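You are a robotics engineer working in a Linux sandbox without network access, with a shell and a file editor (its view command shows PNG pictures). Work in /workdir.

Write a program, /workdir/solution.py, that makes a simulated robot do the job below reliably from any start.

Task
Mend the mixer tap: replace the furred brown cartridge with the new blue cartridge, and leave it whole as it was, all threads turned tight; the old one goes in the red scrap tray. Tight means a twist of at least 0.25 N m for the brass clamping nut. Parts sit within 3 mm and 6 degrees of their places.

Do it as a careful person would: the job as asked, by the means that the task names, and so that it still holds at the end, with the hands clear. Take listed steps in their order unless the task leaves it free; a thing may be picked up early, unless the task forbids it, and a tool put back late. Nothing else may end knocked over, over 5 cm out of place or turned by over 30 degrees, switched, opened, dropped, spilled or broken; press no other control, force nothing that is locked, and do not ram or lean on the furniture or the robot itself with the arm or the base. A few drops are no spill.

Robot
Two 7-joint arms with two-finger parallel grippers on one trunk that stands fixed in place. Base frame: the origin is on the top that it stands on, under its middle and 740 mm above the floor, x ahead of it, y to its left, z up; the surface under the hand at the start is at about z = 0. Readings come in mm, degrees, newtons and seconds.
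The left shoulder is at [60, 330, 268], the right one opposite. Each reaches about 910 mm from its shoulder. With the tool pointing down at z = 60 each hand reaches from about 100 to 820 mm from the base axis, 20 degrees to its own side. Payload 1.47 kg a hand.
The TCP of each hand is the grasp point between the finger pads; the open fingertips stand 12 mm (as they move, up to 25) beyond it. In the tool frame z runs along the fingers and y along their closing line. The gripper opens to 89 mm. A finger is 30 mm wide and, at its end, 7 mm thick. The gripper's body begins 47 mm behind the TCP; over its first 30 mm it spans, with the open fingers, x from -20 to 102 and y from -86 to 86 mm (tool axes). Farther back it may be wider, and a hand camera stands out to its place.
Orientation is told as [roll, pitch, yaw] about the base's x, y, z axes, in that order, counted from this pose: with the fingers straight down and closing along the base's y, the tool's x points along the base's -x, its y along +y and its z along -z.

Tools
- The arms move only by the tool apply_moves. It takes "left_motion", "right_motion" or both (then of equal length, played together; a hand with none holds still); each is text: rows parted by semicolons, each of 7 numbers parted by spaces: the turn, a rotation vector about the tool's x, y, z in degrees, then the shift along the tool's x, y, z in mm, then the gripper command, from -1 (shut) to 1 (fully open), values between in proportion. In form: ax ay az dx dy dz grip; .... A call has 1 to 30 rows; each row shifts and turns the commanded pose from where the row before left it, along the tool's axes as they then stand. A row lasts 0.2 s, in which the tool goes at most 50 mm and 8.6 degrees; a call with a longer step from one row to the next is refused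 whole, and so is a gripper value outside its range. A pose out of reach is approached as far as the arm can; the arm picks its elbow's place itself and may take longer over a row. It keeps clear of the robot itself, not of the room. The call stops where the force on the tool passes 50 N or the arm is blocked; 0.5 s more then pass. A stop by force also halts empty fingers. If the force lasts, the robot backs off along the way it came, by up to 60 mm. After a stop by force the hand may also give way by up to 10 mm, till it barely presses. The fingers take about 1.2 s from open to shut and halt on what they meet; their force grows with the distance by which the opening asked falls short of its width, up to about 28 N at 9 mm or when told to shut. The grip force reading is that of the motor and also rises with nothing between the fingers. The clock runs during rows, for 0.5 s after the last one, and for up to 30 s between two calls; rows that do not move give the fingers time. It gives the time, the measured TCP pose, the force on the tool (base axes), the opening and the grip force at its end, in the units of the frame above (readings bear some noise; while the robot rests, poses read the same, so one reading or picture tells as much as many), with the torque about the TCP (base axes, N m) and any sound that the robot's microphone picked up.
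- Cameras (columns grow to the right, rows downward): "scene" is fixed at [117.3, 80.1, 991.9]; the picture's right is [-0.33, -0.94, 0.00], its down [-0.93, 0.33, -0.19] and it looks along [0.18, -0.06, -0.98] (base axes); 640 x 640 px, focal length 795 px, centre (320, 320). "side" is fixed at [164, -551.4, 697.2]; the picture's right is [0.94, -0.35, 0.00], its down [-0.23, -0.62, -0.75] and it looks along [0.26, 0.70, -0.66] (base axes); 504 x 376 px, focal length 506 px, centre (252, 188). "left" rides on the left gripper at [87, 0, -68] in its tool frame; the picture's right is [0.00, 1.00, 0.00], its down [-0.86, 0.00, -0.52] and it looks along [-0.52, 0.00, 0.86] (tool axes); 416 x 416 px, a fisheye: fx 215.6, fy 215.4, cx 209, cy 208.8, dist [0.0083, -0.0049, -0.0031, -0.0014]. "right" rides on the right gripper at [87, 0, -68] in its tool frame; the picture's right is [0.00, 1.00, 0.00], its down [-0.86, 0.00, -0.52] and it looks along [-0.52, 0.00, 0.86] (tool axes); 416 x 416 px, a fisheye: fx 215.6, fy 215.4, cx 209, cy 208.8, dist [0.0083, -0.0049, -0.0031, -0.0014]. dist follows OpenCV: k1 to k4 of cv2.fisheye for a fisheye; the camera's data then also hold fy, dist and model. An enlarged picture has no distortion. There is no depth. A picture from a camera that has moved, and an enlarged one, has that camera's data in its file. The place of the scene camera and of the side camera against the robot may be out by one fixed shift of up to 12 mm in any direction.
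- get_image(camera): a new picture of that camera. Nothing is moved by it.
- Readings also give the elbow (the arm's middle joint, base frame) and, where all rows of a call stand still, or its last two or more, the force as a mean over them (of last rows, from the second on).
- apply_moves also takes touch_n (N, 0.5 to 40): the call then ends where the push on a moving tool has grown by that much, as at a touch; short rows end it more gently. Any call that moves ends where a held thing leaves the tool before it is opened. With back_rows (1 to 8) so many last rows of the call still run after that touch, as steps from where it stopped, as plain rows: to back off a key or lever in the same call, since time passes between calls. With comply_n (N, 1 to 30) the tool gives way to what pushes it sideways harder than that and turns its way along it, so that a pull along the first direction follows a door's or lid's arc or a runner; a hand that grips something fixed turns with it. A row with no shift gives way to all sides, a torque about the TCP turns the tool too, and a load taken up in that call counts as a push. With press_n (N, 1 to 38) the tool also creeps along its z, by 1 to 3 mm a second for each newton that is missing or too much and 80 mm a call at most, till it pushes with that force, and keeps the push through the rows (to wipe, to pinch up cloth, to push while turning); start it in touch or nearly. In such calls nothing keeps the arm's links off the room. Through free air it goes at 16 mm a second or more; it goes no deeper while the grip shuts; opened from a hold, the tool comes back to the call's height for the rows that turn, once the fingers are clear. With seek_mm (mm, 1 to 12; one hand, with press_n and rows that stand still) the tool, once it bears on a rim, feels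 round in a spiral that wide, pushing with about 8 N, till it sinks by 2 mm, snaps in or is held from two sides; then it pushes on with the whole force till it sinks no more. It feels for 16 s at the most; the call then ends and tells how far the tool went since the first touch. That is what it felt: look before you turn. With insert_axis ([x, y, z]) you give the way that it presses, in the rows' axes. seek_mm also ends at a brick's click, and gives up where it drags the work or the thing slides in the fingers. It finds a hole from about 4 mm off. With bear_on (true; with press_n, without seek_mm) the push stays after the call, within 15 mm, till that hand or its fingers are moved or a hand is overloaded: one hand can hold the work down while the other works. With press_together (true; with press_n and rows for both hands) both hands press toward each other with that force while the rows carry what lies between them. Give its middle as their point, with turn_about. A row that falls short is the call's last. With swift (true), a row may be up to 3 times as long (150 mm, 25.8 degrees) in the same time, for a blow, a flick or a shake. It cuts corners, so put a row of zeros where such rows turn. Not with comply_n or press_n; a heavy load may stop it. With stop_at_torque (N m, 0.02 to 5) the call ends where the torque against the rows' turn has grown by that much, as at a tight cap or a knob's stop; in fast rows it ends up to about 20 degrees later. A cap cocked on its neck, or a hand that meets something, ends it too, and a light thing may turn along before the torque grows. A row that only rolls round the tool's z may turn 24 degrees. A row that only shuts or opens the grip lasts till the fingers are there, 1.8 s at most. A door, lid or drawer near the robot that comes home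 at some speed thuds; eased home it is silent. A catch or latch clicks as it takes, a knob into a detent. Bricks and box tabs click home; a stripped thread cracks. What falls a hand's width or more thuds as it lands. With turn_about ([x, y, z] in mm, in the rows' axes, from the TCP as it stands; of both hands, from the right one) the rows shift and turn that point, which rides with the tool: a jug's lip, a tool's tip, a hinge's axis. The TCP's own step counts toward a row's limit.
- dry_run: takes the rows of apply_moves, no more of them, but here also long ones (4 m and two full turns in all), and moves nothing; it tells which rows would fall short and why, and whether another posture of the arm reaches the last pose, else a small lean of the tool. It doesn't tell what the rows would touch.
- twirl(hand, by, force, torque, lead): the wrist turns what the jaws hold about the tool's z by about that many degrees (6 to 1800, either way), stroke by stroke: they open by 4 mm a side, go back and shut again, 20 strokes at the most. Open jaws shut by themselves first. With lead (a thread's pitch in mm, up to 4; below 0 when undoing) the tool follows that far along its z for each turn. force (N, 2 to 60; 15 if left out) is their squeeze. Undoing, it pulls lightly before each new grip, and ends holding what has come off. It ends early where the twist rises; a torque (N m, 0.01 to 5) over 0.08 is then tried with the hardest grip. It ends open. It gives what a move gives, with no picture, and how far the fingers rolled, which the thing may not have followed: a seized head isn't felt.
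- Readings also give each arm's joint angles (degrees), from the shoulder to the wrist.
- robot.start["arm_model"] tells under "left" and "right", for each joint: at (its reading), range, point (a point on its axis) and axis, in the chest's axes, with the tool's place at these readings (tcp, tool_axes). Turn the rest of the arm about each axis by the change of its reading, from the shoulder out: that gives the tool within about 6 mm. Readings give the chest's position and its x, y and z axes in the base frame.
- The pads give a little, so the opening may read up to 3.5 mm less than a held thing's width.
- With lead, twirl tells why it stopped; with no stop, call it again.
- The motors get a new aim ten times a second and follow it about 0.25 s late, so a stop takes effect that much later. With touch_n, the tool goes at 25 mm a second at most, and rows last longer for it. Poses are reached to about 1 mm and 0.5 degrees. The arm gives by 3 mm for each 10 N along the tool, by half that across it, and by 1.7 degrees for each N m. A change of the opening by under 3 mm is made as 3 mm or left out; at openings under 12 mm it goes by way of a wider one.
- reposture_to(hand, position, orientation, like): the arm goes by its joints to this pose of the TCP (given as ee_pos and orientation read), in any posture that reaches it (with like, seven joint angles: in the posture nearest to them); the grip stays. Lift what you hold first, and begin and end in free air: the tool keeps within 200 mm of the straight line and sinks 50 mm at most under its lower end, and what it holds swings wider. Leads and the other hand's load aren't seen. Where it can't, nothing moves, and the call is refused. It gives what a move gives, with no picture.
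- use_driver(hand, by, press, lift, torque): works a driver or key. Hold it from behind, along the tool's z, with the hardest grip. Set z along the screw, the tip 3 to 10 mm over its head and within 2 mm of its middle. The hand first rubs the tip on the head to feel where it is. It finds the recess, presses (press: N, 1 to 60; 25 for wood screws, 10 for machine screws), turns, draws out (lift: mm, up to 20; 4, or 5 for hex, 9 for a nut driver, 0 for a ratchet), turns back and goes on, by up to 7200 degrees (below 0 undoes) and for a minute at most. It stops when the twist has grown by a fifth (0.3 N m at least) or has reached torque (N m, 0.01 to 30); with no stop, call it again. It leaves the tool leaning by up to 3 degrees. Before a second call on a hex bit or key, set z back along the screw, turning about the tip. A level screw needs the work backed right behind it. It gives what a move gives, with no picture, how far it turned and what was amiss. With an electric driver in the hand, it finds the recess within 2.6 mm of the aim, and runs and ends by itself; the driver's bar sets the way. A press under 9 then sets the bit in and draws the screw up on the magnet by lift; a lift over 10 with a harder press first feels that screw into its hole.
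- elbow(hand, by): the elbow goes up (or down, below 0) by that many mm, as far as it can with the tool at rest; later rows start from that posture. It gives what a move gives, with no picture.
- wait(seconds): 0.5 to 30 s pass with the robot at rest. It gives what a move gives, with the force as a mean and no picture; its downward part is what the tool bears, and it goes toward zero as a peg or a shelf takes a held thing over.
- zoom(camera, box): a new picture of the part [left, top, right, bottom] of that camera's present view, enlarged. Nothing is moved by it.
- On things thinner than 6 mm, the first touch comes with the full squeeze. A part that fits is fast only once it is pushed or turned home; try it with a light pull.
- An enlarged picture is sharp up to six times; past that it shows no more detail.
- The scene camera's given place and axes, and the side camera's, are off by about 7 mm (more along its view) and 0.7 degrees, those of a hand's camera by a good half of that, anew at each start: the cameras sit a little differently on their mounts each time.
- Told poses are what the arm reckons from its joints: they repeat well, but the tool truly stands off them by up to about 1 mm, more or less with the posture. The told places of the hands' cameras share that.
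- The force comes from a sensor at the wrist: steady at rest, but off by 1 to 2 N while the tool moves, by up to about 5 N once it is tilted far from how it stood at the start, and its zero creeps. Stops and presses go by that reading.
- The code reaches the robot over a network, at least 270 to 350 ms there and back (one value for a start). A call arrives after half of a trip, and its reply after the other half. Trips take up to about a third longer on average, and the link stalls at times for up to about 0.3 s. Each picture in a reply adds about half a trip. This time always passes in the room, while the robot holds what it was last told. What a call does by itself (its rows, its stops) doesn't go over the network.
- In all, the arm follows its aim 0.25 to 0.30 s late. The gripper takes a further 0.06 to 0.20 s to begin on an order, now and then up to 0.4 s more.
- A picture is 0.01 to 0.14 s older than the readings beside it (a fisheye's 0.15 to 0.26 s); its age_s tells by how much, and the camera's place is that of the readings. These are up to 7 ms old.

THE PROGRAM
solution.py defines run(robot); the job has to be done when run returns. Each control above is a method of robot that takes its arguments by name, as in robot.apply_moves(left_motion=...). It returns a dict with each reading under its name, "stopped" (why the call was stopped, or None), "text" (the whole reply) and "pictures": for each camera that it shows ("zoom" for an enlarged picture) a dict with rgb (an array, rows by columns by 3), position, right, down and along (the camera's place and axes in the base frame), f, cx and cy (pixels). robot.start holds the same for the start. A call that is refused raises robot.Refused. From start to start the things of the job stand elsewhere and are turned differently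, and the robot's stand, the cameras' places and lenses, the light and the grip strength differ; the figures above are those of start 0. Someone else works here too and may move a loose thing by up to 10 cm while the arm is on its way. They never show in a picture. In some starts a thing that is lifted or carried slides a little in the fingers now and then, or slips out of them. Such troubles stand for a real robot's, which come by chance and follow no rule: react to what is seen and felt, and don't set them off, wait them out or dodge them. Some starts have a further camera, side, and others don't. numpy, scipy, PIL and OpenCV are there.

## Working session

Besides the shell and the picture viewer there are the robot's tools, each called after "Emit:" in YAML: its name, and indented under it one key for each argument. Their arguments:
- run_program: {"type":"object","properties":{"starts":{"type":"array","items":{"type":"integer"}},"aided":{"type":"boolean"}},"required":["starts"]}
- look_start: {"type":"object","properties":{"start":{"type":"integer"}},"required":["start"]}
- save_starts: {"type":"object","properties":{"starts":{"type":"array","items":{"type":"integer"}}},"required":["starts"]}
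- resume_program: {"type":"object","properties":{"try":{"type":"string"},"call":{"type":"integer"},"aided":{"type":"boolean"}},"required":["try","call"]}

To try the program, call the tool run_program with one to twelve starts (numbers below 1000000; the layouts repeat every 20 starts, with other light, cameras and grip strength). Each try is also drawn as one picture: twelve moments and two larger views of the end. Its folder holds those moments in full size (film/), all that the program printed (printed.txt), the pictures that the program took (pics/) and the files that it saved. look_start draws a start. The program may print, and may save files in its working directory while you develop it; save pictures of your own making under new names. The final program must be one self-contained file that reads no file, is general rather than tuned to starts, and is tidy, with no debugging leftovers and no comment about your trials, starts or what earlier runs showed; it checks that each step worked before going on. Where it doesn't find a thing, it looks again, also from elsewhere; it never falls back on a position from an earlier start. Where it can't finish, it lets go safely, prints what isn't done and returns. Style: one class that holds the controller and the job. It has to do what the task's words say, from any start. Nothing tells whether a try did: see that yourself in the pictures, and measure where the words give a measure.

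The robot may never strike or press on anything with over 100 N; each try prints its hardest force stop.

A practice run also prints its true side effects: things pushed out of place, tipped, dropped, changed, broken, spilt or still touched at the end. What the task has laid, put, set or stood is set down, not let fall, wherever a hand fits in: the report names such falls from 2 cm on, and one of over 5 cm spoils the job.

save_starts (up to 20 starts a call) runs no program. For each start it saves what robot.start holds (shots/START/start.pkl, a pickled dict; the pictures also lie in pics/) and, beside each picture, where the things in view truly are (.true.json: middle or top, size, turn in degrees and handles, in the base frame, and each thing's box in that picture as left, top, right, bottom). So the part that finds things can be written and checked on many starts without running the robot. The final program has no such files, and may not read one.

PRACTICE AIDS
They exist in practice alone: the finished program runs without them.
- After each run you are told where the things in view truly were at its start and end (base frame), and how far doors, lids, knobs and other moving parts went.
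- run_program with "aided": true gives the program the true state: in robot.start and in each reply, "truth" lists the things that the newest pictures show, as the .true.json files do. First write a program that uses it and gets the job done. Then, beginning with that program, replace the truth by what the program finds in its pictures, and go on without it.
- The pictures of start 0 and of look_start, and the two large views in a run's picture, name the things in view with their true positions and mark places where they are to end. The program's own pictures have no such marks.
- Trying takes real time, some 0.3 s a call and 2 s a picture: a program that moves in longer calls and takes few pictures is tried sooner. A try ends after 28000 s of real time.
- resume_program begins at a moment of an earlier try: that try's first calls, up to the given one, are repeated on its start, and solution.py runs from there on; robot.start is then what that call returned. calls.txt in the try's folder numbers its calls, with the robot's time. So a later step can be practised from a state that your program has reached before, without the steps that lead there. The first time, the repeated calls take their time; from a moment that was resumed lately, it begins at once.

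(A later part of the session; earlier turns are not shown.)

```bash
cd /workdir; python3 - <<'E'
import pickle
log,shots=pickle.load(open('runs/015_start2/log.pkl','rb'))
for i in (0,1,3,5,7,9,11,13):
    r=log[i][2]; print(i, r['text'].replace('\n',' | '),'\n')
E
grep -n "MOVED\|LOST\|screw\|tight\|crack\|undo\|blue\|brown\|tray" runs/015_start[134]/printed.txt | cut -c12-250 | head -70
```

```text
0 t: 0.0 | left_ee_pos: [369.7, 395.2, 319.3] | left_orientation: [0.0, 0.0, 0.0] | left_force: [0.0, 0.0, 0.0] | left_ft_torque: [0.0, 0.0, 0.0] | left_finger_gap: 88.8 | left_finger_force: 0.1 | left_joint angles: [-45.3, -35.9, 24.4, 130.6, 14.2, 83.0, 153.1] | left_elbow: [-18.0, 219.9, 533.2] | right_ee_pos: [390.8, 25.8, 362.2] | right_orientation: [0.0, 0.0, 0.0] | right_force: [0.0, 0.0, 0.0] | right_ft_torque: [0.0, 0.0, 0.0] | right_finger_gap: 88.8 | right_finger_force: 0.0 | right_joint angles: [41.4, 1.9, 5.8, 92.7, -0.2, 85.4, -132.7] | right_elbow: [103.1, -284.9, 559.0] | chest position: [-0.2, -0.1, 268.1] | chest axes: [[1.0, 0.0, 0.0], [0.0, 1.0, 0.0], [0.0, 0.0, 1.0]] 

1 t: 3.8 | left_ee_pos: [369.7, 395.0, 319.3] | left_orientation: [0.0, 0.0, 0.0] | left_force: [-0.1, 0.0, 0.0] | left_ft_torque: [0.0, -0.01, 0.0] | left_finger_gap: 88.8 | left_finger_force: 0.1 | left_joint angles: [-45.3, -35.9, 24.4, 130.6, 14.2, 83.0, 153.1] | left_elbow: [-18.0, 219.9, 533.2] | right_ee_pos: [249.9, -419.5, 420.8] | right_orientation: [-0.1, 0.0, -0.1] | right_force: [0.2, 0.0, 0.1] | right_ft_torque: [-0.01, 0.02, -0.01] | right_finger_gap: 88.8 | right_finger_force: 0.0 | right_joint angles: [45.3, -61.4, -25.3, 119.7, -24.9, 116.8, -159.3] | right_elbow: [-89.1, -511.9, 450.1] | right joints allow a turn about the tool's z of: [360.0, -80.0] | chest position: [-0.2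, -0.1, 268.1] | chest axes: [[1.0, 0.0, 0.0], [0.0, 1.0, 0.0], [0.0, 0.0, 1.0]] 

3 t: 7.1 | left_ee_pos: [369.2, 110.1, 340.3] | left_orientation: [0.1, 0.0, -0.1] | left_force: [0.0, 0.2, -0.1] | left_ft_torque: [-0.03, 0.0, 0.0] | left_finger_gap: 88.8 | left_finger_force: 0.1 | left_joint angles: [-60.9, -61.7, 53.2, 113.1, 47.6, 107.5, 169.6] | left_elbow: [-21.9, 96.9, 434.1] | right_ee_pos: [249.8, -419.5, 420.7] | right_orientation: [-0.1, 0.0, -0.1] | right_force: [0.1, 0.1, 0.0] | right_ft_torque: [-0.01, 0.02, -0.01] | right_finger_gap: 88.8 | right_finger_force: 0.1 | right_joint angles: [45.3, -61.4, -25.3, 119.7, -24.9, 116.8, -159.3] | right_elbow: [-89.1, -511.9, 450.1] | left joints allow a turn about the tool's z of: [360.0, -30.0] | chest position: [-0.2, -0.1, 268.1] | chest axes: [[1.0, -0.0001, 0.0], [0.0001, 1.0, 0.0], [0.0, 0.0, 1.0]] 

5 t: 9.3 | left_ee_pos: [304.8, 185.5, 225.0] | left_orientation: [-0.1, -0.1, 0.0] | left_force: [0.1, -0.2, 0.0] | left_ft_torque: [0.03, 0.01, 0.0] | left_finger_gap: 88.8 | left_finger_force: 0.0 | left_joint angles: [-46.1, -74.7, 51.0, 145.2, 49.2, 97.4, 160.4] | left_elbow: [-100.8, 104.1, 377.0] | right_ee_pos: [249.8, -419.3, 420.7] | right_orientation: [0.0, 0.0, -0.1] | right_force: [0.2, 0.1, 0.0] | right_ft_torque: [-0.02, 0.04, -0.01] | right_finger_gap: 88.8 | right_finger_force: 0.0 | right_joint angles: [45.3, -61.4, -25.3, 119.7, -24.9, 116.8, -159.2] | right_elbow: [-89.1, -511.9, 450.1] | left joints allow a turn about the tool's z of: [360.0, -10.0] | chest position: [-0.2, -0.1, 268.1] | chest axes: [[1.0, 0.0, 0.0], [0.0, 1.0, 0.0], [0.0, 0.0, 1.0]] 

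7 t: 11.5 | left_ee_pos: [304.9, 185.3, 224.9] | left_orientation: [0.0, 0.0, 17.6] | left_force: [0.1, -0.1, 0.1] | left_ft_torque: [0.01, 0.01, 0.0] | left_finger_gap: 88.8 | left_finger_force: 0.0 | left_joint angles: [-49.9, -79.1, 51.4, 144.6, 51.6, 101.6, 175.2] | left_elbow: [-89.9, 87.9, 355.2] | left hand out of reach, approached as far as the arm can: row 3 (row 3: the arm would meet the robot's body; short by 0.0 mm and 5.0 degrees) | right_ee_pos: [249.8, -419.3, 420.7] | right_orientation: [-0.1, 0.0, -0.1] | right_force: [0.2, 0.2, 0.0] | right_ft_torque: [-0.04, 0.03, -0.01] | right_finger_gap: 88.8 | right_finger_force: 0.0 | right_joint angles: [45.3, -61.4, -25.3, 119.7, -24.9, 116.8, -159.2] | right_elbow: [-89.1, -511.9, 450.1] | left joints allow a turn about the tool's z of: [360.0, 0.0] | chest position: [-0.2, -0.1, 268.1] | chest axes: [[1.0, 0.0, 0.0], [0.0, 1.0, 0.0], [0.0, 0.0, 1.0]] 

9 t: 13.2 | left_ee_pos: [304.9, 185.5, 224.9] | left_orientation: [0.0, 0.0, 17.5] | left_force: [0.1, -0.1, 0.2] | left_ft_torque: [0.02, 0.0, 0.0] | left_finger_gap: 88.8 | left_finger_force: 0.0 | left_joint angles: [-49.9, -79.1, 51.4, 144.6, 51.5, 101.5, 175.1] | left_elbow: [-89.9, 87.8, 356.0] | left hand out of reach, approached as far as the arm can: row 1 (row 1: the arm would meet the robot's body; short by 0.0 mm and 8.0 degrees) | right_ee_pos: [249.8, -419.3, 420.7] | right_orientation: [-0.1, 0.0, -0.1] | right_force: [0.2, 0.1, 0.1] | right_ft_torque: [-0.02, 0.02, -0.01] | right_finger_gap: 88.8 | right_finger_force: 0.0 | right_joint angles: [45.3, -61.4, -25.3, 119.7, -24.9, 116.8, -159.2] | right_elbow: [-89.1, -511.9, 450.1] | left joints allow a turn about the tool's z of: [360.0, 0.0] | chest position: [-0.2, -0.1, 268.1] | chest axes: [[1.0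, 0.0, 0.0], [0.0, 1.0, 0.0], [0.0, 0.0, 1.0]] 

11 t: 15.1 | left_ee_pos: [304.7, 185.5, 228.0] | left_orientation: [-0.2, -6.2, 17.7] | left_force: [0.2, -0.1, -0.1] | left_ft_torque: [0.02, 0.02, 0.0] | left_finger_gap: 88.8 | left_finger_force: 0.1 | left_joint angles: [-48.2, -86.7, 49.9, 147.3, 53.9, 101.2, 175.3] | left_elbow: [-103.9, 87.1, 318.9] | left hand out of reach, approached as far as the arm can: row 2 (row 2: the arm would meet the robot's body; short by 3.0 mm and 7.0 degrees) | right_ee_pos: [249.9, -419.3, 420.7] | right_orientation: [-0.1, 0.0, -0.1] | right_force: [0.3, 0.0, 0.1] | right_ft_torque: [-0.01, 0.04, -0.01] | right_finger_gap: 88.8 | right_finger_force: 0.0 | right_joint angles: [45.3, -61.4, -25.3, 119.7, -24.9, 116.8, -159.2] | right_elbow: [-89.1, -511.9, 450.1] | left joints allow a turn about the tool's z of: [360.0, 0.0] | chest position: [-0.2, -0.1, 268.1] | chest axes: [[1.0, 0.0, 0.0], [0.0, 1.0, 0.0], [0.0, 0.0, 1.0]] 

13 t: 19.4 | left_ee_pos: [271.7, 189.7, 261.3] | left_orientation: [1.6, -2.5, -82.1] | left_force: [0.1, -0.2, 0.1] | left_ft_torque: [0.03, 0.01, 0.0] | left_finger_gap: 88.8 | left_finger_force: 0.1 | left_joint angles: [-25.7, -66.6, 37.2, 147.8, 36.2, 91.4, 91.1] | left_elbow: [-152.9, 192.1, 423.0] | right_ee_pos: [249.8, -419.4, 420.7] | right_orientation: [0.0, 0.0, -0.1] | right_force: [0.1, 0.1, 0.1] | right_ft_torque: [-0.02, 0.02, -0.01] | right_finger_gap: 88.8 | right_finger_force: 0.0 | right_joint angles: [45.3, -61.4, -25.3, 119.7, -24.9, 116.8, -159.2] | right_elbow: [-89.1, -511.9, 450.1] | left joints allow a turn about the tool's z of: [360.0, -100.0] | chest position: [-0.2, -0.1, 268.1] | chest axes: [[1.0, 0.0, 0.0], [0.0, 1.0, 0.0], [0.0, 0.0, 1.0]] 

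art1/printed.txt:32:64 crack t 110.9 [305.5, 135.1, 116.0] [0.2, 0.0, 12.0] F [0.2, -0.7, 0.0] Tz -0.05 gap 42.5   inhand [ 0.5 -0.  15. ] yaw -90 tilt 0
art1/printed.txt:33:65 undo t 115.8 [305.4, 134.5, 117.3] [0.1, -0.1, -59.7] F [-4.4, -1.6, 0.0] Tz -0.04 gap 42.5   inhand [ 0.7 -0.1 15.3] yaw -90 tilt 0
art1/printed.txt:34:69 undo t 128.6 [305.3, 134.9, 119.4] [-0.1, 0.0, -60.1] F [0.4, -0.4, 0.0] Tz -0.01 gap 42.5   inhand [ 0.2 -0.2 16.4] yaw -150 tilt 0
art1/printed.txt:35:73 undo t 141.2 [305.4, 134.6, 121.7] [-0.1, -0.2, -60.0] F [0.5, -1.3, -2.9] Tz -0.06 gap 42.5   inhand [ 0.6 -0.1 17.7] yaw 150 tilt 0
art1/printed.txt:36:77 undo t 153.1 [305.3, 135.1, 123.5] [0.1, -0.2, -119.9] F [0.2, 0.2, -0.8] Tz 0.0 gap 42.5   inhand [-0.2 -0.2 18.5] yaw 90 tilt 0
art1/printed.txt:42:87 brown grip t 175.3 [305.8, 135.2, 141.2] [0.2, 0.0, -0.2] F [0.3, -0.1, 0.1] Tz 0.0 gap 20.7   inhand [ 2.8 -0.3 28.2] yaw -90 tilt 0
art1/printed.txt:43:89 brown up t 178.2 [305.6, 135.9, 173.4] [0.1, 0.0, -0.2] F [0.2, -0.1, -0.4] Tz -0.02 gap 20.7   inhand [ 2.6  0.  28.4] yaw -90 tilt 0
art1/printed.txt:44:93 over tray t 183.1 [331.4, -127.2, 199.9] [0.1, 0.0, -0.2] F [0.0, -0.1, -0.3] Tz -0.02 gap 20.7   inhand [ 2.4  0.1 27.9] yaw -90 tilt 0
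art1/printed.txt:45:   tray {'name': 'red scrap tray', 'centre': [330.0, -127.0, 25.0], 'size': [110.0, 90.0, 30.0], 'yaw': -90.0, 'tilt': 0, 'foot_top_z': [10.0, 40.0]}
art1/printed.txt:46:95 over tray t 184.9 [331.2, -126.0, 149.6] [0.1, 0.0, -0.2] F [0.3, 0.1, -0.5] Tz -0.01 gap 20.7   inhand [ 2.2 -0.1 28.6] yaw -90 tilt 0
art1/printed.txt:47:   tray {'name': 'red scrap tray', 'centre': [330.0, -127.0, 25.0], 'size': [110.0, 90.0, 30.0], 'yaw': -90.0, 'tilt': 0, 'foot_top_z': [10.0, 40.0]}
art1/printed.txt:48:97 brown over t 186.5 [331.0, -126.1, 149.9] [0.2, 0.0, -0.2] F [0.1, -0.1, -0.3] Tz -0.02 gap 20.7   inhand [ 2.  -0.  27.9] yaw -90 tilt 0
art1/printed.txt:49:98 brown low t 187.8 [331.0, -126.5, 95.8] [0.1, 0.0, -0.2] F [0.3, 0.2, -0.1] Tz 0.0 gap 20.7   inhand [ 2.   0.4 27.8] yaw -90 tilt 0
art1/printed.txt:50:99 brown down t 190.1 [331.0, -126.8, 81.4] [0.2, 0.0, -0.2] F [0.4, -0.2, 0.8] Tz -0.03 gap 20.7 stopped in row 7 (left hand): the force on the tool changed by as much as was asked; the commanded pose now lies on the r
art1/printed.txt:52:   seen blue [317.0, 5.0, 49.0] -132.0 0
art1/printed.txt:54:107 blue grip t 203.5 [319.5, 4.9, 77.4] [0.1, 0.0, 137.9] F [0.1, -0.1, 0.4] Tz -0.01 gap 21.1   inhand [-1.9  0.1 27.4] yaw 90 tilt 1
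art1/printed.txt:55:108 blue lifted t 205.4 [319.2, 5.6, 200.4] [0.1, -0.1, 137.9] F [0.3, -0.1, -0.1] Tz -0.01 gap 21.1   inhand [-1.8 -0.3 28.4] yaw 90 tilt 1
art1/printed.txt:56:109 blue over t 207.9 [306.3, 136.0, 173.2] [0.0, -0.1, 179.8] F [0.6, 0.0, -0.2] Tz 0.0 gap 20.7   inhand [-2.3  0.  28.2] yaw 90 tilt 1
art1/printed.txt:57:111 blue touch t 211.0 [306.2, 136.0, 141.0] [-0.1, -0.1, 179.8] F [-0.3, 0.0, 1.0] Tz 0.0 gap 20.7 stopped in row 8 (left hand): the force on the tool changed by as much as was asked; the commanded pose now lies on the
art1/printed.txt:58:112 blue press t 213.5 [306.5, 135.5, 140.9] [-0.2, -0.1, 179.8] F [-1.8, 1.3, 5.6] Tz 0.0 gap 20.7   inhand [-2.4  0.6 27.9] yaw 90 tilt 0
art1/printed.txt:59:   fitted {'name': 'new blue cartridge', 'centre': [304.0, 135.0, 113.0], 'size': [30.0, 33.0, 78.0], 'yaw': -90.0, 'tilt': 0, 'foot_top_z': [74.0, 153.0]}
art1/printed.txt:66:124 screw t 241.3 [304.7, 134.6, 128.5] [0.0, -0.1, 12.1] F [0.1, 0.4, -0.4] Tz -0.02 gap 42.5   inhand [0.6 0.5 5.5] yaw 90 tilt 13
art1/printed.txt:68:128 screw t 254.9 [305.4, 135.0, 127.2] [-0.2, 0.0, 12.2] F [-0.9, 1.7, 3.4] Tz 0.03 gap 42.5   inhand [ 0.4  0.2 23.2] yaw 150 tilt 0
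art1/printed.txt:70:132 screw t 268.5 [305.3, 135.0, 124.4] [0.0, -0.2, 12.0] F [-0.5, 6.4, 8.0] Tz 0.02 gap 42.5   inhand [ 0.4  0.1 22.4] yaw -150 tilt 0
art1/printed.txt:72:137 screw t 286.6 [305.0, 134.9, 121.3] [-0.1, -0.2, 12.1] F [-0.7, 1.4, 5.2] Tz 0.02 gap 42.5   inhand [ 0.   0.1 20.3] yaw -90 tilt 0
art1/printed.txt:74:141 screw t 301.1 [305.1, 134.7, 119.8] [-0.2, 0.1, 118.0] F [1.3, 0.6, 0.7] Tz -0.27 gap 42.5 stopped in row 27 (left hand): the torque grew by the amount asked; the commanded pose is now the measured one  inhand [-0.3
art1/printed.txt:76:142 tight t 302.2 [305.1, 134.7, 119.8] [-0.2, 0.1, 118.0] F [-0.3, -0.9, 0.3] Tz 0.25 gap 42.5   inhand [-0.3  0.  19.8] yaw -30 tilt 0
art1/printed.txt:77:143 tight t 303.3 [305.1, 134.7, 119.8] [-0.2, 0.2, 116.9] F [-0.3, -0.6, 0.5] Tz 0.42 gap 42.5   inhand [-0.4  0.  19.8] yaw -30 tilt 0
art1/printed.txt:78:144 tight t 304.4 [305.1, 134.7, 119.8] [-0.1, 0.2, 115.5] F [-0.2, -0.2, 0.6] Tz 0.53 gap 42.5   inhand [-0.4 -0.  19.8] yaw -30 tilt 0
art3/printed.txt:32:64 crack t 109.9 [256.0, 84.9, 117.0] [-0.1, -0.2, 11.5] F [-1.6, -5.8, 0.0] Tz -0.05 gap 42.9   inhand [ 1.   0.3 16. ] yaw -90 tilt 0
art3/printed.txt:33:65 undo t 114.8 [255.2, 83.2, 118.2] [-0.2, -0.3, -60.2] F [-3.4, -6.8, -0.4] Tz -0.05 gap 42.2   inhand [ 1.7  0.8 16.2] yaw -90 tilt 0
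art3/printed.txt:34:69 undo t 128.1 [254.8, 83.9, 120.0] [-0.2, -0.2, -60.5] F [0.5, -7.6, -1.2] Tz 0.0 gap 42.2   inhand [ 0.9  0.8 17. ] yaw -150 tilt 0
art3/printed.txt:35:73 undo t 141.5 [255.0, 83.6, 122.3] [-0.4, -0.1, -60.3] F [-5.1, -8.3, -0.6] Tz -0.05 gap 42.2   inhand [ 2.1  1.3 18.3] yaw 150 tilt 0
art3/printed.txt:36:77 undo t 154.3 [254.7, 84.7, 124.1] [0.1, -0.4, -120.1] F [-2.5, -4.4, -0.2] Tz -0.01 gap 42.2   inhand [ 1.4 -0.4 18.1] yaw 90 tilt 0
art3/printed.txt:42:87 brown grip t 177.0 [255.9, 85.8, 141.3] [0.2, 0.0, 0.0] F [-0.1, 0.0, 0.3] Tz 0.0 gap 20.8   inhand [ 1.9  0.1 28.3] yaw -89 tilt 0
art3/printed.txt:43:89 brown up t 179.7 [255.9, 85.8, 173.6] [0.1, 0.0, 0.0] F [-0.2, 0.1, -0.3] Tz -0.01 gap 20.8   inhand [ 1.9  0.2 28.6] yaw -89 tilt 0
art3/printed.txt:44:93 over tray t 184.8 [120.4, -67.0, 200.1] [0.2, 0.0, 0.0] F [0.0, 0.0, 0.0] Tz -0.01 gap 20.8   inhand [ 1.4 -0.1 28.1] yaw -89 tilt 0
art3/printed.txt:45:   tray {'name': 'red scrap tray', 'centre': [119.0, -68.0, 22.0], 'size': [110.0, 90.0, 30.0], 'yaw': 75.0, 'tilt': 7, 'foot_top_z': [0.0, 43.0]}
art3/printed.txt:46:95 over tray t 186.6 [119.8, -66.8, 149.6] [0.2, 0.0, 0.0] F [-0.3, 0.0, -0.1] Tz 0.0 gap 20.8   inhand [ 1.8  0.7 27.6] yaw -89 tilt 0
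art3/printed.txt:47:   tray {'name': 'red scrap tray', 'centre': [119.0, -68.0, 22.0], 'size': [110.0, 90.0, 30.0], 'yaw': 75.0, 'tilt': 7, 'foot_top_z': [0.0, 43.0]}
art3/printed.txt:48:97 brown over t 188.2 [119.8, -66.6, 149.8] [0.2, 0.0, 0.0] F [-0.4, 0.0, -0.2] Tz 0.0 gap 20.8   inhand [ 0.8  0.5 27.8] yaw -89 tilt 0
art3/printed.txt:49:98 brown low t 189.4 [120.1, -66.1, 92.1] [0.2, 0.0, 0.0] F [-0.3, 0.0, 0.0] Tz -0.01 gap 20.8   inhand [ 1.1  0.  28.1] yaw -89 tilt 0
art3/printed.txt:50:99 brown down t 191.6 [120.3, -67.0, 79.0] [0.2, 0.0, 0.0] F [-0.3, 0.1, 1.0] Tz -0.01 gap 20.8 stopped in row 7 (left hand): the force on the tool changed by as much as was asked; the commanded pose now lies on the row
art3/printed.txt:52:   seen blue [245.0, -105.0, 49.0] 60.0 0
art3/printed.txt:54:107 blue grip t 205.9 [243.2, -104.4, 77.6] [-0.2, -0.2, 150.0] F [-0.2, 0.1, 0.3] Tz 0.0 gap 21.1   inhand [ 2.8 -0.8 28.6] yaw -90 tilt 1
art3/printed.txt:55:108 blue lifted t 207.7 [242.9, -103.8, 200.0] [-0.1, 0.0, 149.9] F [0.0, 0.0, 0.0] Tz -0.01 gap 21.1   inhand [ 2.8 -1.3 28. ] yaw -90 tilt 1
art3/printed.txt:56:109 blue over t 212.8 [254.9, 84.9, 173.5] [0.2, 0.1, 0.0] F [-0.3, 0.1, 0.0] Tz -0.01 gap 20.8   inhand [ 2.9  0.  28.5] yaw -84 tilt 1
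art3/printed.txt:58:112 blue touch t 216.4 [256.9, 84.1, 153.2] [0.4, -0.1, 0.0] F [1.4, 1.5, -0.2] Tz -0.02 gap 20.8 stopped in row 6 (left hand): the force on the tool changed by as much as was asked; the commanded pose now lies on the r
art3/printed.txt:59:113 blue press t 218.9 [257.1, 84.1, 153.1] [0.0, -0.1, 0.0] F [1.4, 2.6, 4.3] Tz -0.02 gap 20.8   inhand [ 3.2 -0.1 29.1] yaw -84 tilt 1
art3/printed.txt:60:114 blue seek t 226.2 [257.3, 87.0, 142.5] [-1.5, 0.5, 0.0] F [0.0, 0.4, 0.8] Tz -0.01 gap 20.8 stopped in row 8 (left hand): it sank and bears again, or is held from two sides; the commanded pose is now the measured on
art3/printed.txt:61:   fitted {'name': 'new blue cartridge', 'centre': [253.0, 86.0, 113.0], 'size': [30.0, 33.0, 78.0], 'yaw': -84.0, 'tilt': 0, 'foot_top_z': [74.0, 153.0]}
art3/printed.txt:69:127 screw t 257.9 [255.1, 83.5, 138.6] [0.2, -0.2, 11.9] F [-2.6, 1.8, 4.0] Tz 0.02 gap 42.2   inhand [ 0.   0.5 13.6] yaw 90 tilt 13
art3/printed.txt:71:131 screw t 272.2 [256.5, 83.2, 123.1] [0.0, -0.2, 11.6] F [0.5, 1.3, 4.5] Tz 0.02 gap 42.2   inhand [ 2.5  0.3 12.1] yaw 149 tilt 7
art3/printed.txt:73:135 screw t 286.4 [256.5, 85.2, 120.2] [0.1, -0.3, 12.5] F [4.1, 4.9, 0.7] Tz 0.04 gap 42.2   inhand [ 1.4  1.1 16.2] yaw -150 tilt 0
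art3/printed.txt:75:140 screw t 304.3 [255.9, 85.0, 118.1] [-0.1, -0.2, 12.3] F [0.0, 6.6, 4.4] Tz -0.04 gap 42.2   inhand [ 0.9  0.2 16.1] yaw -90 tilt 0
art3/printed.txt:77:145 screw t 322.0 [256.4, 84.9, 116.1] [-0.1, -0.2, 12.1] F [0.1, 4.8, 2.3] Tz 0.02 gap 42.2   inhand [ 0.4  0.2 15.1] yaw -30 tilt 0
art3/printed.txt:79:146 tight t 323.1 [256.4, 84.8, 116.1] [-0.1, -0.2, 10.6] F [3.0, 4.1, 0.9] Tz 0.02 gap 42.2   inhand [ 0.4  0.3 15.1] yaw -30 tilt 0
art3/printed.txt:80:147 tight t 324.2 [256.4, 84.8, 116.1] [-0.1, -0.2, 9.0] F [2.9, 4.8, 1.3] Tz 0.02 gap 42.2   inhand [ 0.4  0.3 15.1] yaw -30 tilt 0
art3/printed.txt:81:148 tight t 325.2 [256.4, 84.8, 116.1] [-0.1, -0.1, 7.6] F [2.6, 4.5, 1.5] Tz 0.03 gap 42.2   inhand [ 0.4  0.3 15.1] yaw -30 tilt 0
art4/printed.txt:32:64 crack t 111.7 [305.8, 135.4, 116.4] [-0.1, 0.1, 11.6] F [-1.9, -1.9, 1.6] Tz 0.06 gap 42.3   inhand [ 0.8 -0.2 16.4] yaw -90 tilt 0
art4/printed.txt:33:65 undo t 116.5 [305.7, 135.0, 117.5] [0.0, -0.1, -60.3] F [-0.9, -8.3, -3.5] Tz 0.0 gap 42.3   inhand [ 0.4 -0.6 15.5] yaw -90 tilt 0
art4/printed.txt:34:69 undo t 130.2 [305.4, 135.5, 119.7] [-0.1, -0.1, -60.1] F [-0.2, 0.0, -0.2] Tz 0.01 gap 42.3   inhand [-0.2 -0.6 16.7] yaw -150 tilt 0
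art4/printed.txt:35:73 undo t 143.7 [305.1, 135.7, 121.4] [0.1, 0.0, -60.2] F [0.7, -1.1, -2.4] Tz 0.05 gap 42.3   inhand [-0.6 -0.5 17.4] yaw 150 tilt 0
art4/printed.txt:36:77 undo t 156.3 [305.0, 135.6, 123.4] [0.1, -0.1, -120.2] F [-0.2, 0.0, -0.6] Tz 0.01 gap 42.3   inhand [-0.5  0.3 18.4] yaw 90 tilt 0
art4/printed.txt:42:87 brown grip t 178.2 [305.5, 135.8, 140.6] [0.3, 0.0, 0.2] F [-0.3, 0.0, 0.7] Tz 0.02 gap 20.7   inhand [ 2.5  0.1 27.6] yaw -90 tilt 0
art4/printed.txt:43:89 brown up t 181.0 [304.9, 136.0, 173.9] [0.3, 0.0, 0.2] F [-0.4, -0.2, 0.2] Tz 0.01 gap 20.7   inhand [ 1.9 -0.1 27.9] yaw -90 tilt 0
art4/printed.txt:44:93 over tray t 185.5 [312.7, -98.1, 198.5] [0.3, 0.1, 0.0] F [-0.7, -0.3, 0.1] Tz 0.01 gap 20.7   inhand [ 2.7 -0.  27.5] yaw -90 tilt 0
art4/printed.txt:45:   tray {'name': 'red scrap tray', 'centre': [312.0, -99.0, 25.0], 'size': [110.0, 90.0, 30.0], 'yaw': 180.0, 'tilt': 0, 'foot_top_z': [10.0, 40.0]}
art4/printed.txt:46:95 over tray t 187.3 [313.3, -97.6, 149.4] [0.1, 0.1, 0.0] F [-0.4, -0.1, 0.1] Tz 0.01 gap 20.7   inhand [ 2.3 -0.4 27.4] yaw -90 tilt 0
art4/printed.txt:47:   tray {'name': 'red scrap tray', 'centre': [312.0, -99.0, 25.0], 'size': [110.0, 90.0, 30.0], 'yaw': 180.0, 'tilt': 0, 'foot_top_z': [10.0, 40.0]}
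```

View /workdir/runs/015_start2/film.png

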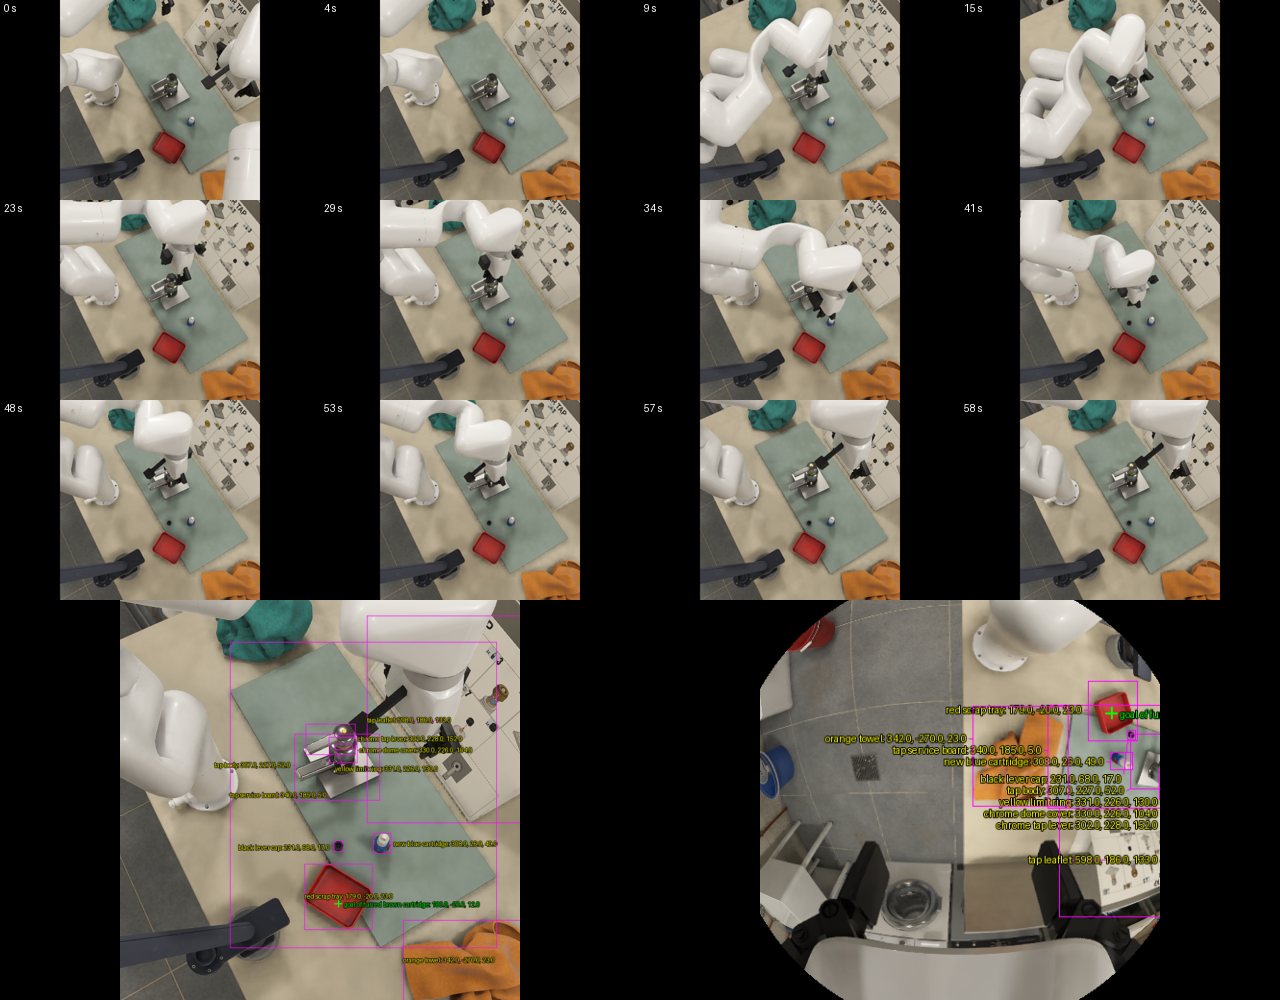

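```bash
cd /workdir; for s in 1 3 4; do grep -A12 "seen nut" runs/015_start$s/printed.txt | cut -c1-175,230-330; echo; done; grep -A8 "seen blue" runs/015_start4/printed.txt | cut -c1-175,230-330; python3 - <<'E'
import pickle
for s in range(20):
    d=pickle.load(open(f'shots/{s}/start.pkl','rb')); print(s,d['left_joint angles'],d['right_joint angles'])
E
python3 - <<'E'
import pickle
log,shots=pickle.load(open('/workdir/runs/015_start3/log.pkl','rb'))
for i,(n,k,r) in enumerate(log):
    if 'reach' in r['text']: print(i,[l for l in r['text'].split('\n') if 'reach' in l])
for i in range(5,200,9):
    r=log[i][2]
    if 'left_ee_pos' in r: print(i,r['left_ee_pos'],r['left_orientation'][2],r['left_joint angles'])
E
```

```text
   seen nut [348.0, 338.0, 30.0] -89.0 16
   at grip [348.0, 338.0, 30.0]
119 nut grip t 224.7 [347.8, 337.7, 35.6] [-0.1, -0.1, -178.9] F [0.2, 0.1, 0.4] Tz -0.01 gap 42.5   inhand [ 0.2 -0.3  5.6] yaw 90 tilt 13
120 nut lifted t 226.8 [347.2, 337.7, 197.9] [-0.1, -0.1, -178.9] F [0.5, 0.0, -0.2] Tz -0.02 gap 42.5   inhand [ 0.8 -0.3  5.9] yaw 90 tilt 13
121 nut over t 231.1 [305.1, 134.5, 192.9] [0.0, 0.1, -48.0] F [0.4, 0.1, -0.4] Tz -0.01 gap 42.5   inhand [0.4 0.3 5.9] yaw 90 tilt 14
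123 nut touch t 235.4 [305.1, 135.2, 131.4] [0.0, 0.1, -48.0] F [0.0, 0.0, 0.0] Tz -0.02 gap 42.5 stopped in row 15 (left hand): the force on the tool changed by as much as wa inhand [0.7 0.5 6.4] yaw 90 tilt 14
124 screw t 241.3 [304.7, 134.6, 128.5] [0.0, -0.1, 12.1] F [0.1, 0.4, -0.4] Tz -0.02 gap 42.5   inhand [0.6 0.5 5.5] yaw 90 tilt 13
     {'name': 'brass clamping nut', 'centre': [304.0, 135.0, 123.0], 'size': [43.0, 49.0, 29.0], 'yaw': 102.0, 'tilt': 13, 'foot_top_z': [102.0, 143.0]}
128 screw t 254.9 [305.4, 135.0, 127.2] [-0.2, 0.0, 12.2] F [-0.9, 1.7, 3.4] Tz 0.03 gap 42.5   inhand [ 0.4  0.2 23.2] yaw 150 tilt 0
     {'name': 'brass clamping nut', 'centre': [305.0, 135.0, 104.0], 'size': [43.0, 49.0, 29.0], 'yaw': 162.0, 'tilt': 0, 'foot_top_z': [89.0, 118.0]}
132 screw t 268.5 [305.3, 135.0, 124.4] [0.0, -0.2, 12.0] F [-0.5, 6.4, 8.0] Tz 0.02 gap 42.5   inhand [ 0.4  0.1 22.4] yaw -150 tilt 0
     {'name': 'brass clamping nut', 'centre': [305.0, 135.0, 102.0], 'size': [43.0, 49.0, 29.0], 'yaw': -138.0, 'tilt': 0, 'foot_top_z': [88.0, 117.0]}
137 screw t 286.6 [305.0, 134.9, 121.3] [-0.1, -0.2, 12.1] F [-0.7, 1.4, 5.2] Tz 0.02 gap 42.5   inhand [ 0.   0.1 20.3] yaw -90 tilt 0

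   seen nut [298.0, 289.0, 30.0] -89.0 16
   at grip [298.0, 290.0, 30.0]
121 nut grip t 240.4 [298.0, 289.4, 37.4] [-0.2, 0.1, -178.9] F [0.0, 0.2, 0.1] Tz -0.01 gap 42.2   inhand [-0.  -0.6  7.4] yaw 90 tilt 13
122 nut lifted t 242.7 [297.9, 289.4, 199.4] [-0.1, 0.0, -179.0] F [0.1, 0.0, -0.7] Tz -0.01 gap 42.2   inhand [ 0.1 -0.6  7.4] yaw 90 tilt 13
123 nut over t 246.9 [255.4, 85.4, 194.3] [-0.2, -0.1, -48.1] F [0.1, 0.4, -0.8] Tz -0.01 gap 42.2   inhand [ 1.5  0.8 14.3] yaw 90 tilt 14
   correct [0. 2.]
126 nut touch t 252.1 [256.1, 82.8, 139.7] [-0.2, -0.1, -48.1] F [0.3, 0.4, 0.2] Tz -0.01 gap 42.2 stopped in row 14 (left hand): the force on the tool changed by as much as w  inhand [ 1.7  1.4 13.7] yaw 90 tilt 14
127 screw t 257.9 [255.1, 83.5, 138.6] [0.2, -0.2, 11.9] F [-2.6, 1.8, 4.0] Tz 0.02 gap 42.2   inhand [ 0.   0.5 13.6] yaw 90 tilt 13
     {'name': 'brass clamping nut', 'centre': [255.0, 84.0, 125.0], 'size': [43.0, 49.0, 29.0], 'yaw': 102.0, 'tilt': 13, 'foot_top_z': [105.0, 145.0]}
131 screw t 272.2 [256.5, 83.2, 123.1] [0.0, -0.2, 11.6] F [0.5, 1.3, 4.5] Tz 0.02 gap 42.2   inhand [ 2.5  0.3 12.1] yaw 149 tilt 7
     {'name': 'brass clamping nut', 'centre': [254.0, 83.0, 111.0], 'size': [43.0, 49.0, 29.0], 'yaw': 161.0, 'tilt': 7, 'foot_top_z': [93.0, 129.0]}
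135 screw t 286.4 [256.5, 85.2, 120.2] [0.1, -0.3, 12.5] F [4.1, 4.9, 0.7] Tz 0.04 gap 42.2   inhand [ 1.4  1.1 16.2] yaw -150 tilt 0
     {'name': 'brass clamping nut', 'centre': [255.0, 86.0, 104.0], 'size': [43.0, 49.0, 29.0], 'yaw': -138.0, 'tilt': 0, 'foot_top_z': [89.0, 118.0]}

   seen nut [347.0, 339.0, 30.0] -89.0 16
   at grip [347.0, 339.0, 30.0]
120 nut grip t 229.9 [346.0, 339.5, 35.1] [-0.3, -0.1, -179.0] F [-0.3, -0.6, 0.4] Tz 0.01 gap 42.3   inhand [1.  0.5 5.1] yaw 90 tilt 14
121 nut lifted t 232.0 [346.7, 338.7, 197.9] [-0.3, -0.1, -179.0] F [-0.4, -0.5, -1.0] Tz 0.01 gap 42.3   inhand [ 1.3 -0.3  4.9] yaw 90 tilt 13
122 nut over t 236.3 [304.6, 135.5, 192.5] [-0.3, -0.1, -48.2] F [-0.2, -0.2, -0.7] Tz 0.01 gap 42.3   inhand [ 0.8 -0.1  5.5] yaw 90 tilt 14
   correct [-2.  1.]
125 nut touch t 241.7 [306.9, 133.8, 131.2] [0.1, 0.2, -48.2] F [0.2, -0.4, 1.0] Tz 0.0 gap 42.3 stopped in row 15 (left hand): the force on the tool changed by as much as wasinhand [1.5 0.1 5.2] yaw 90 tilt 14
126 screw t 247.5 [306.5, 134.2, 125.6] [0.0, -0.2, 12.2] F [-0.6, -0.2, -0.4] Tz 0.01 gap 42.3   inhand [1.5 0.1 5.6] yaw 90 tilt 13
     {'name': 'brass clamping nut', 'centre': [305.0, 134.0, 120.0], 'size': [43.0, 49.0, 29.0], 'yaw': 102.0, 'tilt': 13, 'foot_top_z': [100.0, 140.0]}
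130 screw t 261.2 [306.7, 135.9, 123.9] [0.1, -0.2, 12.0] F [0.6, 3.4, 1.1] Tz 0.0 gap 42.3   inhand [ 1.9 -0.6 19.9] yaw 150 tilt 0
     {'name': 'brass clamping nut', 'centre': [305.0, 135.0, 104.0], 'size': [43.0, 49.0, 29.0], 'yaw': 162.0, 'tilt': 0, 'foot_top_z': [89.0, 118.0]}
134 screw t 275.0 [306.6, 135.4, 121.4] [0.1, -0.3, 11.7] F [-1.0, 3.4, 1.9] Tz 0.03 gap 42.3   inhand [ 1.7 -0.1 19.4] yaw -150 tilt 0
     {'name': 'brass clamping nut', 'centre': [305.0, 135.0, 102.0], 'size': [43.0, 49.0, 29.0], 'yaw': -138.0, 'tilt': 0, 'foot_top_z': [88.0, 117.0]}

   seen blue [182.0, 7.0, 39.0] -13.0 0
   at grip [182.0, 6.0, 39.0]
107 blue grip t 204.1 [183.2, 10.7, 67.3] [0.1, -0.2, 77.0] F [-0.4, -0.3, 0.6] Tz 0.01 gap 20.7   inhand [ 4.9  0.1 28.3] yaw -90 tilt 0
108 blue lifted t 205.9 [182.8, 10.9, 200.1] [0.1, -0.3, 77.0] F [-0.4, -0.3, -0.2] Tz 0.01 gap 20.7   inhand [ 4.1 -0.1 28.1] yaw -90 tilt 0
109 blue over t 209.2 [306.0, 136.8, 173.8] [0.0, 0.2, 0.0] F [-0.1, 0.0, -0.1] Tz 0.02 gap 20.7   inhand [ 3.9  0.2 27.8] yaw -90 tilt 0
   correct [-1.3  1. ]
112 blue touch t 213.3 [307.5, 135.0, 141.3] [0.0, 0.0, 0.0] F [-0.2, 0.5, 1.4] Tz 0.01 gap 20.7 stopped in row 8 (left hand): the force on the tool changed by as much as was inhand [ 4.5  0.  28.3] yaw -90 tilt 0
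113 blue press t 215.8 [307.6, 135.2, 141.3] [0.0, 0.1, 0.1] F [-1.2, 0.2, 5.6] Tz 0.03 gap 20.7   inhand [ 4.6 -0.2 28.3] yaw -90 tilt 0
   fitted {'name': 'new blue cartridge', 'centre': [303.0, 135.0, 113.0], 'size': [30.0, 33.0, 78.0], 'yaw': -90.0, 'tilt': 0, 'foot_top_z': [74.0, 153.0]}
0 [70.9, -40.3, -36.2, 112.2, -22.9, 101.1, -142.9] [42.5, -17.3, 4.2, 106.1, 1.1, 91.2, -133.6]
1 [76.3, -42.1, -39.6, 115.2, -25.6, 98.7, -139.4] [45.0, -14.4, -6.8, 112.5, -1.7, 81.8, -141.3]
2 [-45.3, -35.9, 24.4, 130.6, 14.2, 83.0, 153.1] [41.4, 1.9, 5.8, 92.7, -0.2, 85.4, -132.7]
3 [53.3, -29.2, -28.7, 122.4, -13.5, 83.9, -150.8] [41.7, -12.1, -3.0, 106.7, -0.6, 85.4, -141.1]
4 [65.4, -44.4, -25.1, 121.4, -17.5, 99.7, -136.1] [44.7, -14.1, 4.0, 104.9, 0.9, 89.2, -131.5]
5 [-85.4, -13.4, 14.5, 100.3, 3.3, 92.7, 108.8] [33.3, 11.3, 8.5, 81.9, -1.7, 86.9, -138.2]
6 [65.3, -45.9, -24.4, 120.1, -17.7, 102.5, -136.1] [35.1, -10.1, 2.9, 97.1, 0.5, 93.0, -141.7]
7 [60.1, -30.8, -21.9, 113.3, -11.1, 95.6, -140.0] [53.8, -18.5, -15.7, 119.1, -5.0, 78.8, -140.1]
8 [-39.0, -38.4, 23.2, 129.1, 14.0, 87.1, 158.8] [49.2, -5.1, 4.3, 91.8, 0.2, 93.3, -126.5]
9 [83.0, -50.4, -41.9, 119.1, -31.7, 100.9, -133.3] [47.9, -16.5, -10.0, 114.7, -2.8, 81.6, -141.4]
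10 [66.9, -40.7, -25.4, 115.7, -16.6, 101.7, -136.2] [41.4, -18.3, 5.1, 110.5, 1.5, 87.8, -134.1]
11 [56.2, -45.4, -31.5, 127.2, -21.9, 93.3, -148.4] [43.6, -13.7, -5.2, 111.4, -1.2, 82.2, -141.3]
12 [83.7, -49.7, -41.6, 117.2, -31.3, 102.2, -133.5] [46.1, -15.2, -7.9, 113.3, -2.1, 81.7, -141.3]
13 [70.9, -46.3, -37.4, 121.2, -26.4, 97.7, -140.7] [23.5, 4.2, 13.3, 90.0, -1.0, 85.9, -143.2]
14 [51.1, -33.4, -28.4, 126.8, -15.3, 83.6, -151.5] [35.4, -10.4, 2.7, 98.7, 0.5, 91.6, -141.9]
15 [-91.5, -14.6, 23.1, 101.6, 5.7, 91.9, 111.1] [25.9, 4.1, 10.9, 92.6, -0.8, 83.3, -143.1]
16 [76.1, -40.7, -38.0, 109.4, -24.4, 103.5, -140.6] [53.5, -17.1, -14.9, 117.0, -4.4, 79.6, -140.0]
17 [75.8, -42.3, -42.7, 124.6, -27.3, 89.4, -138.2] [53.9, -18.9, -15.9, 119.8, -5.2, 78.4, -140.1]
18 [87.3, -40.6, -43.6, 106.9, -27.6, 103.3, -135.4] [46.9, -15.1, -8.7, 109.4, -2.3, 85.5, -141.3]
19 [82.4, -48.5, -44.1, 122.7, -31.6, 95.6, -133.9] [44.3, -13.0, -6.1, 101.8, -1.4, 91.1, -141.7]
5 [255.0, 85.2, 224.5] 0.0 [61.4, -31.4, -8.7, 146.0, -5.0, 65.2, -123.9]
23 [295.4, 220.6, 51.8] 0.1 [41.6, -20.6, -20.6, 170.6, -15.1, 29.5, -144.5]
68 [255.5, 84.8, 118.6] -0.4 [55.4, -20.9, -4.2, 157.4, -2.2, 43.2, -127.3]
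77 [254.7, 84.7, 124.1] -120.1 [14.5, -27.0, 38.2, 156.3, 22.8, 47.6, 93.8]
95 [119.8, -66.8, 149.6] 0.0 [87.5, -6.8, -6.0, 138.2, -1.0, 48.7, -97.8]
104 [243.3, -104.6, 180.9] 150.0 [67.8, 3.5, -0.7, 120.8, 0.1, 56.0, 37.1]
113 [257.1, 84.1, 153.1] 0.0 [79.4, -28.0, -27.9, 153.6, -16.1, 52.5, -115.6]
122 [297.9, 289.4, 199.4] -179.0 [15.8, -47.8, -5.3, 159.9, -4.4, 67.9, 14.9]
131 [256.5, 83.2, 123.1] 11.6 [50.0, -20.9, 1.6, 156.6, 0.6, 44.3, -117.3]
140 [255.9, 85.0, 118.1] 12.3 [50.9, -20.7, 0.5, 157.3, 0.1, 43.2, -116.4]
149 [254.3, 83.3, 189.2] 7.3 [52.1, -28.8, -0.2, 150.5, -0.2, 58.1, -120.7]
176 [255.4, 84.2, 203.4] -0.1 [54.6, -29.6, -3.0, 148.6, -1.4, 61.0, -127.4]
185 [256.0, 84.4, 157.2] 0.0 [54.8, -25.7, -3.4, 153.8, -1.8, 51.7, -127.2]
194 [254.4, 84.5, 196.6] -0.3 [55.6, -29.2, -3.9, 149.5, -1.9, 59.9, -127.1]
```

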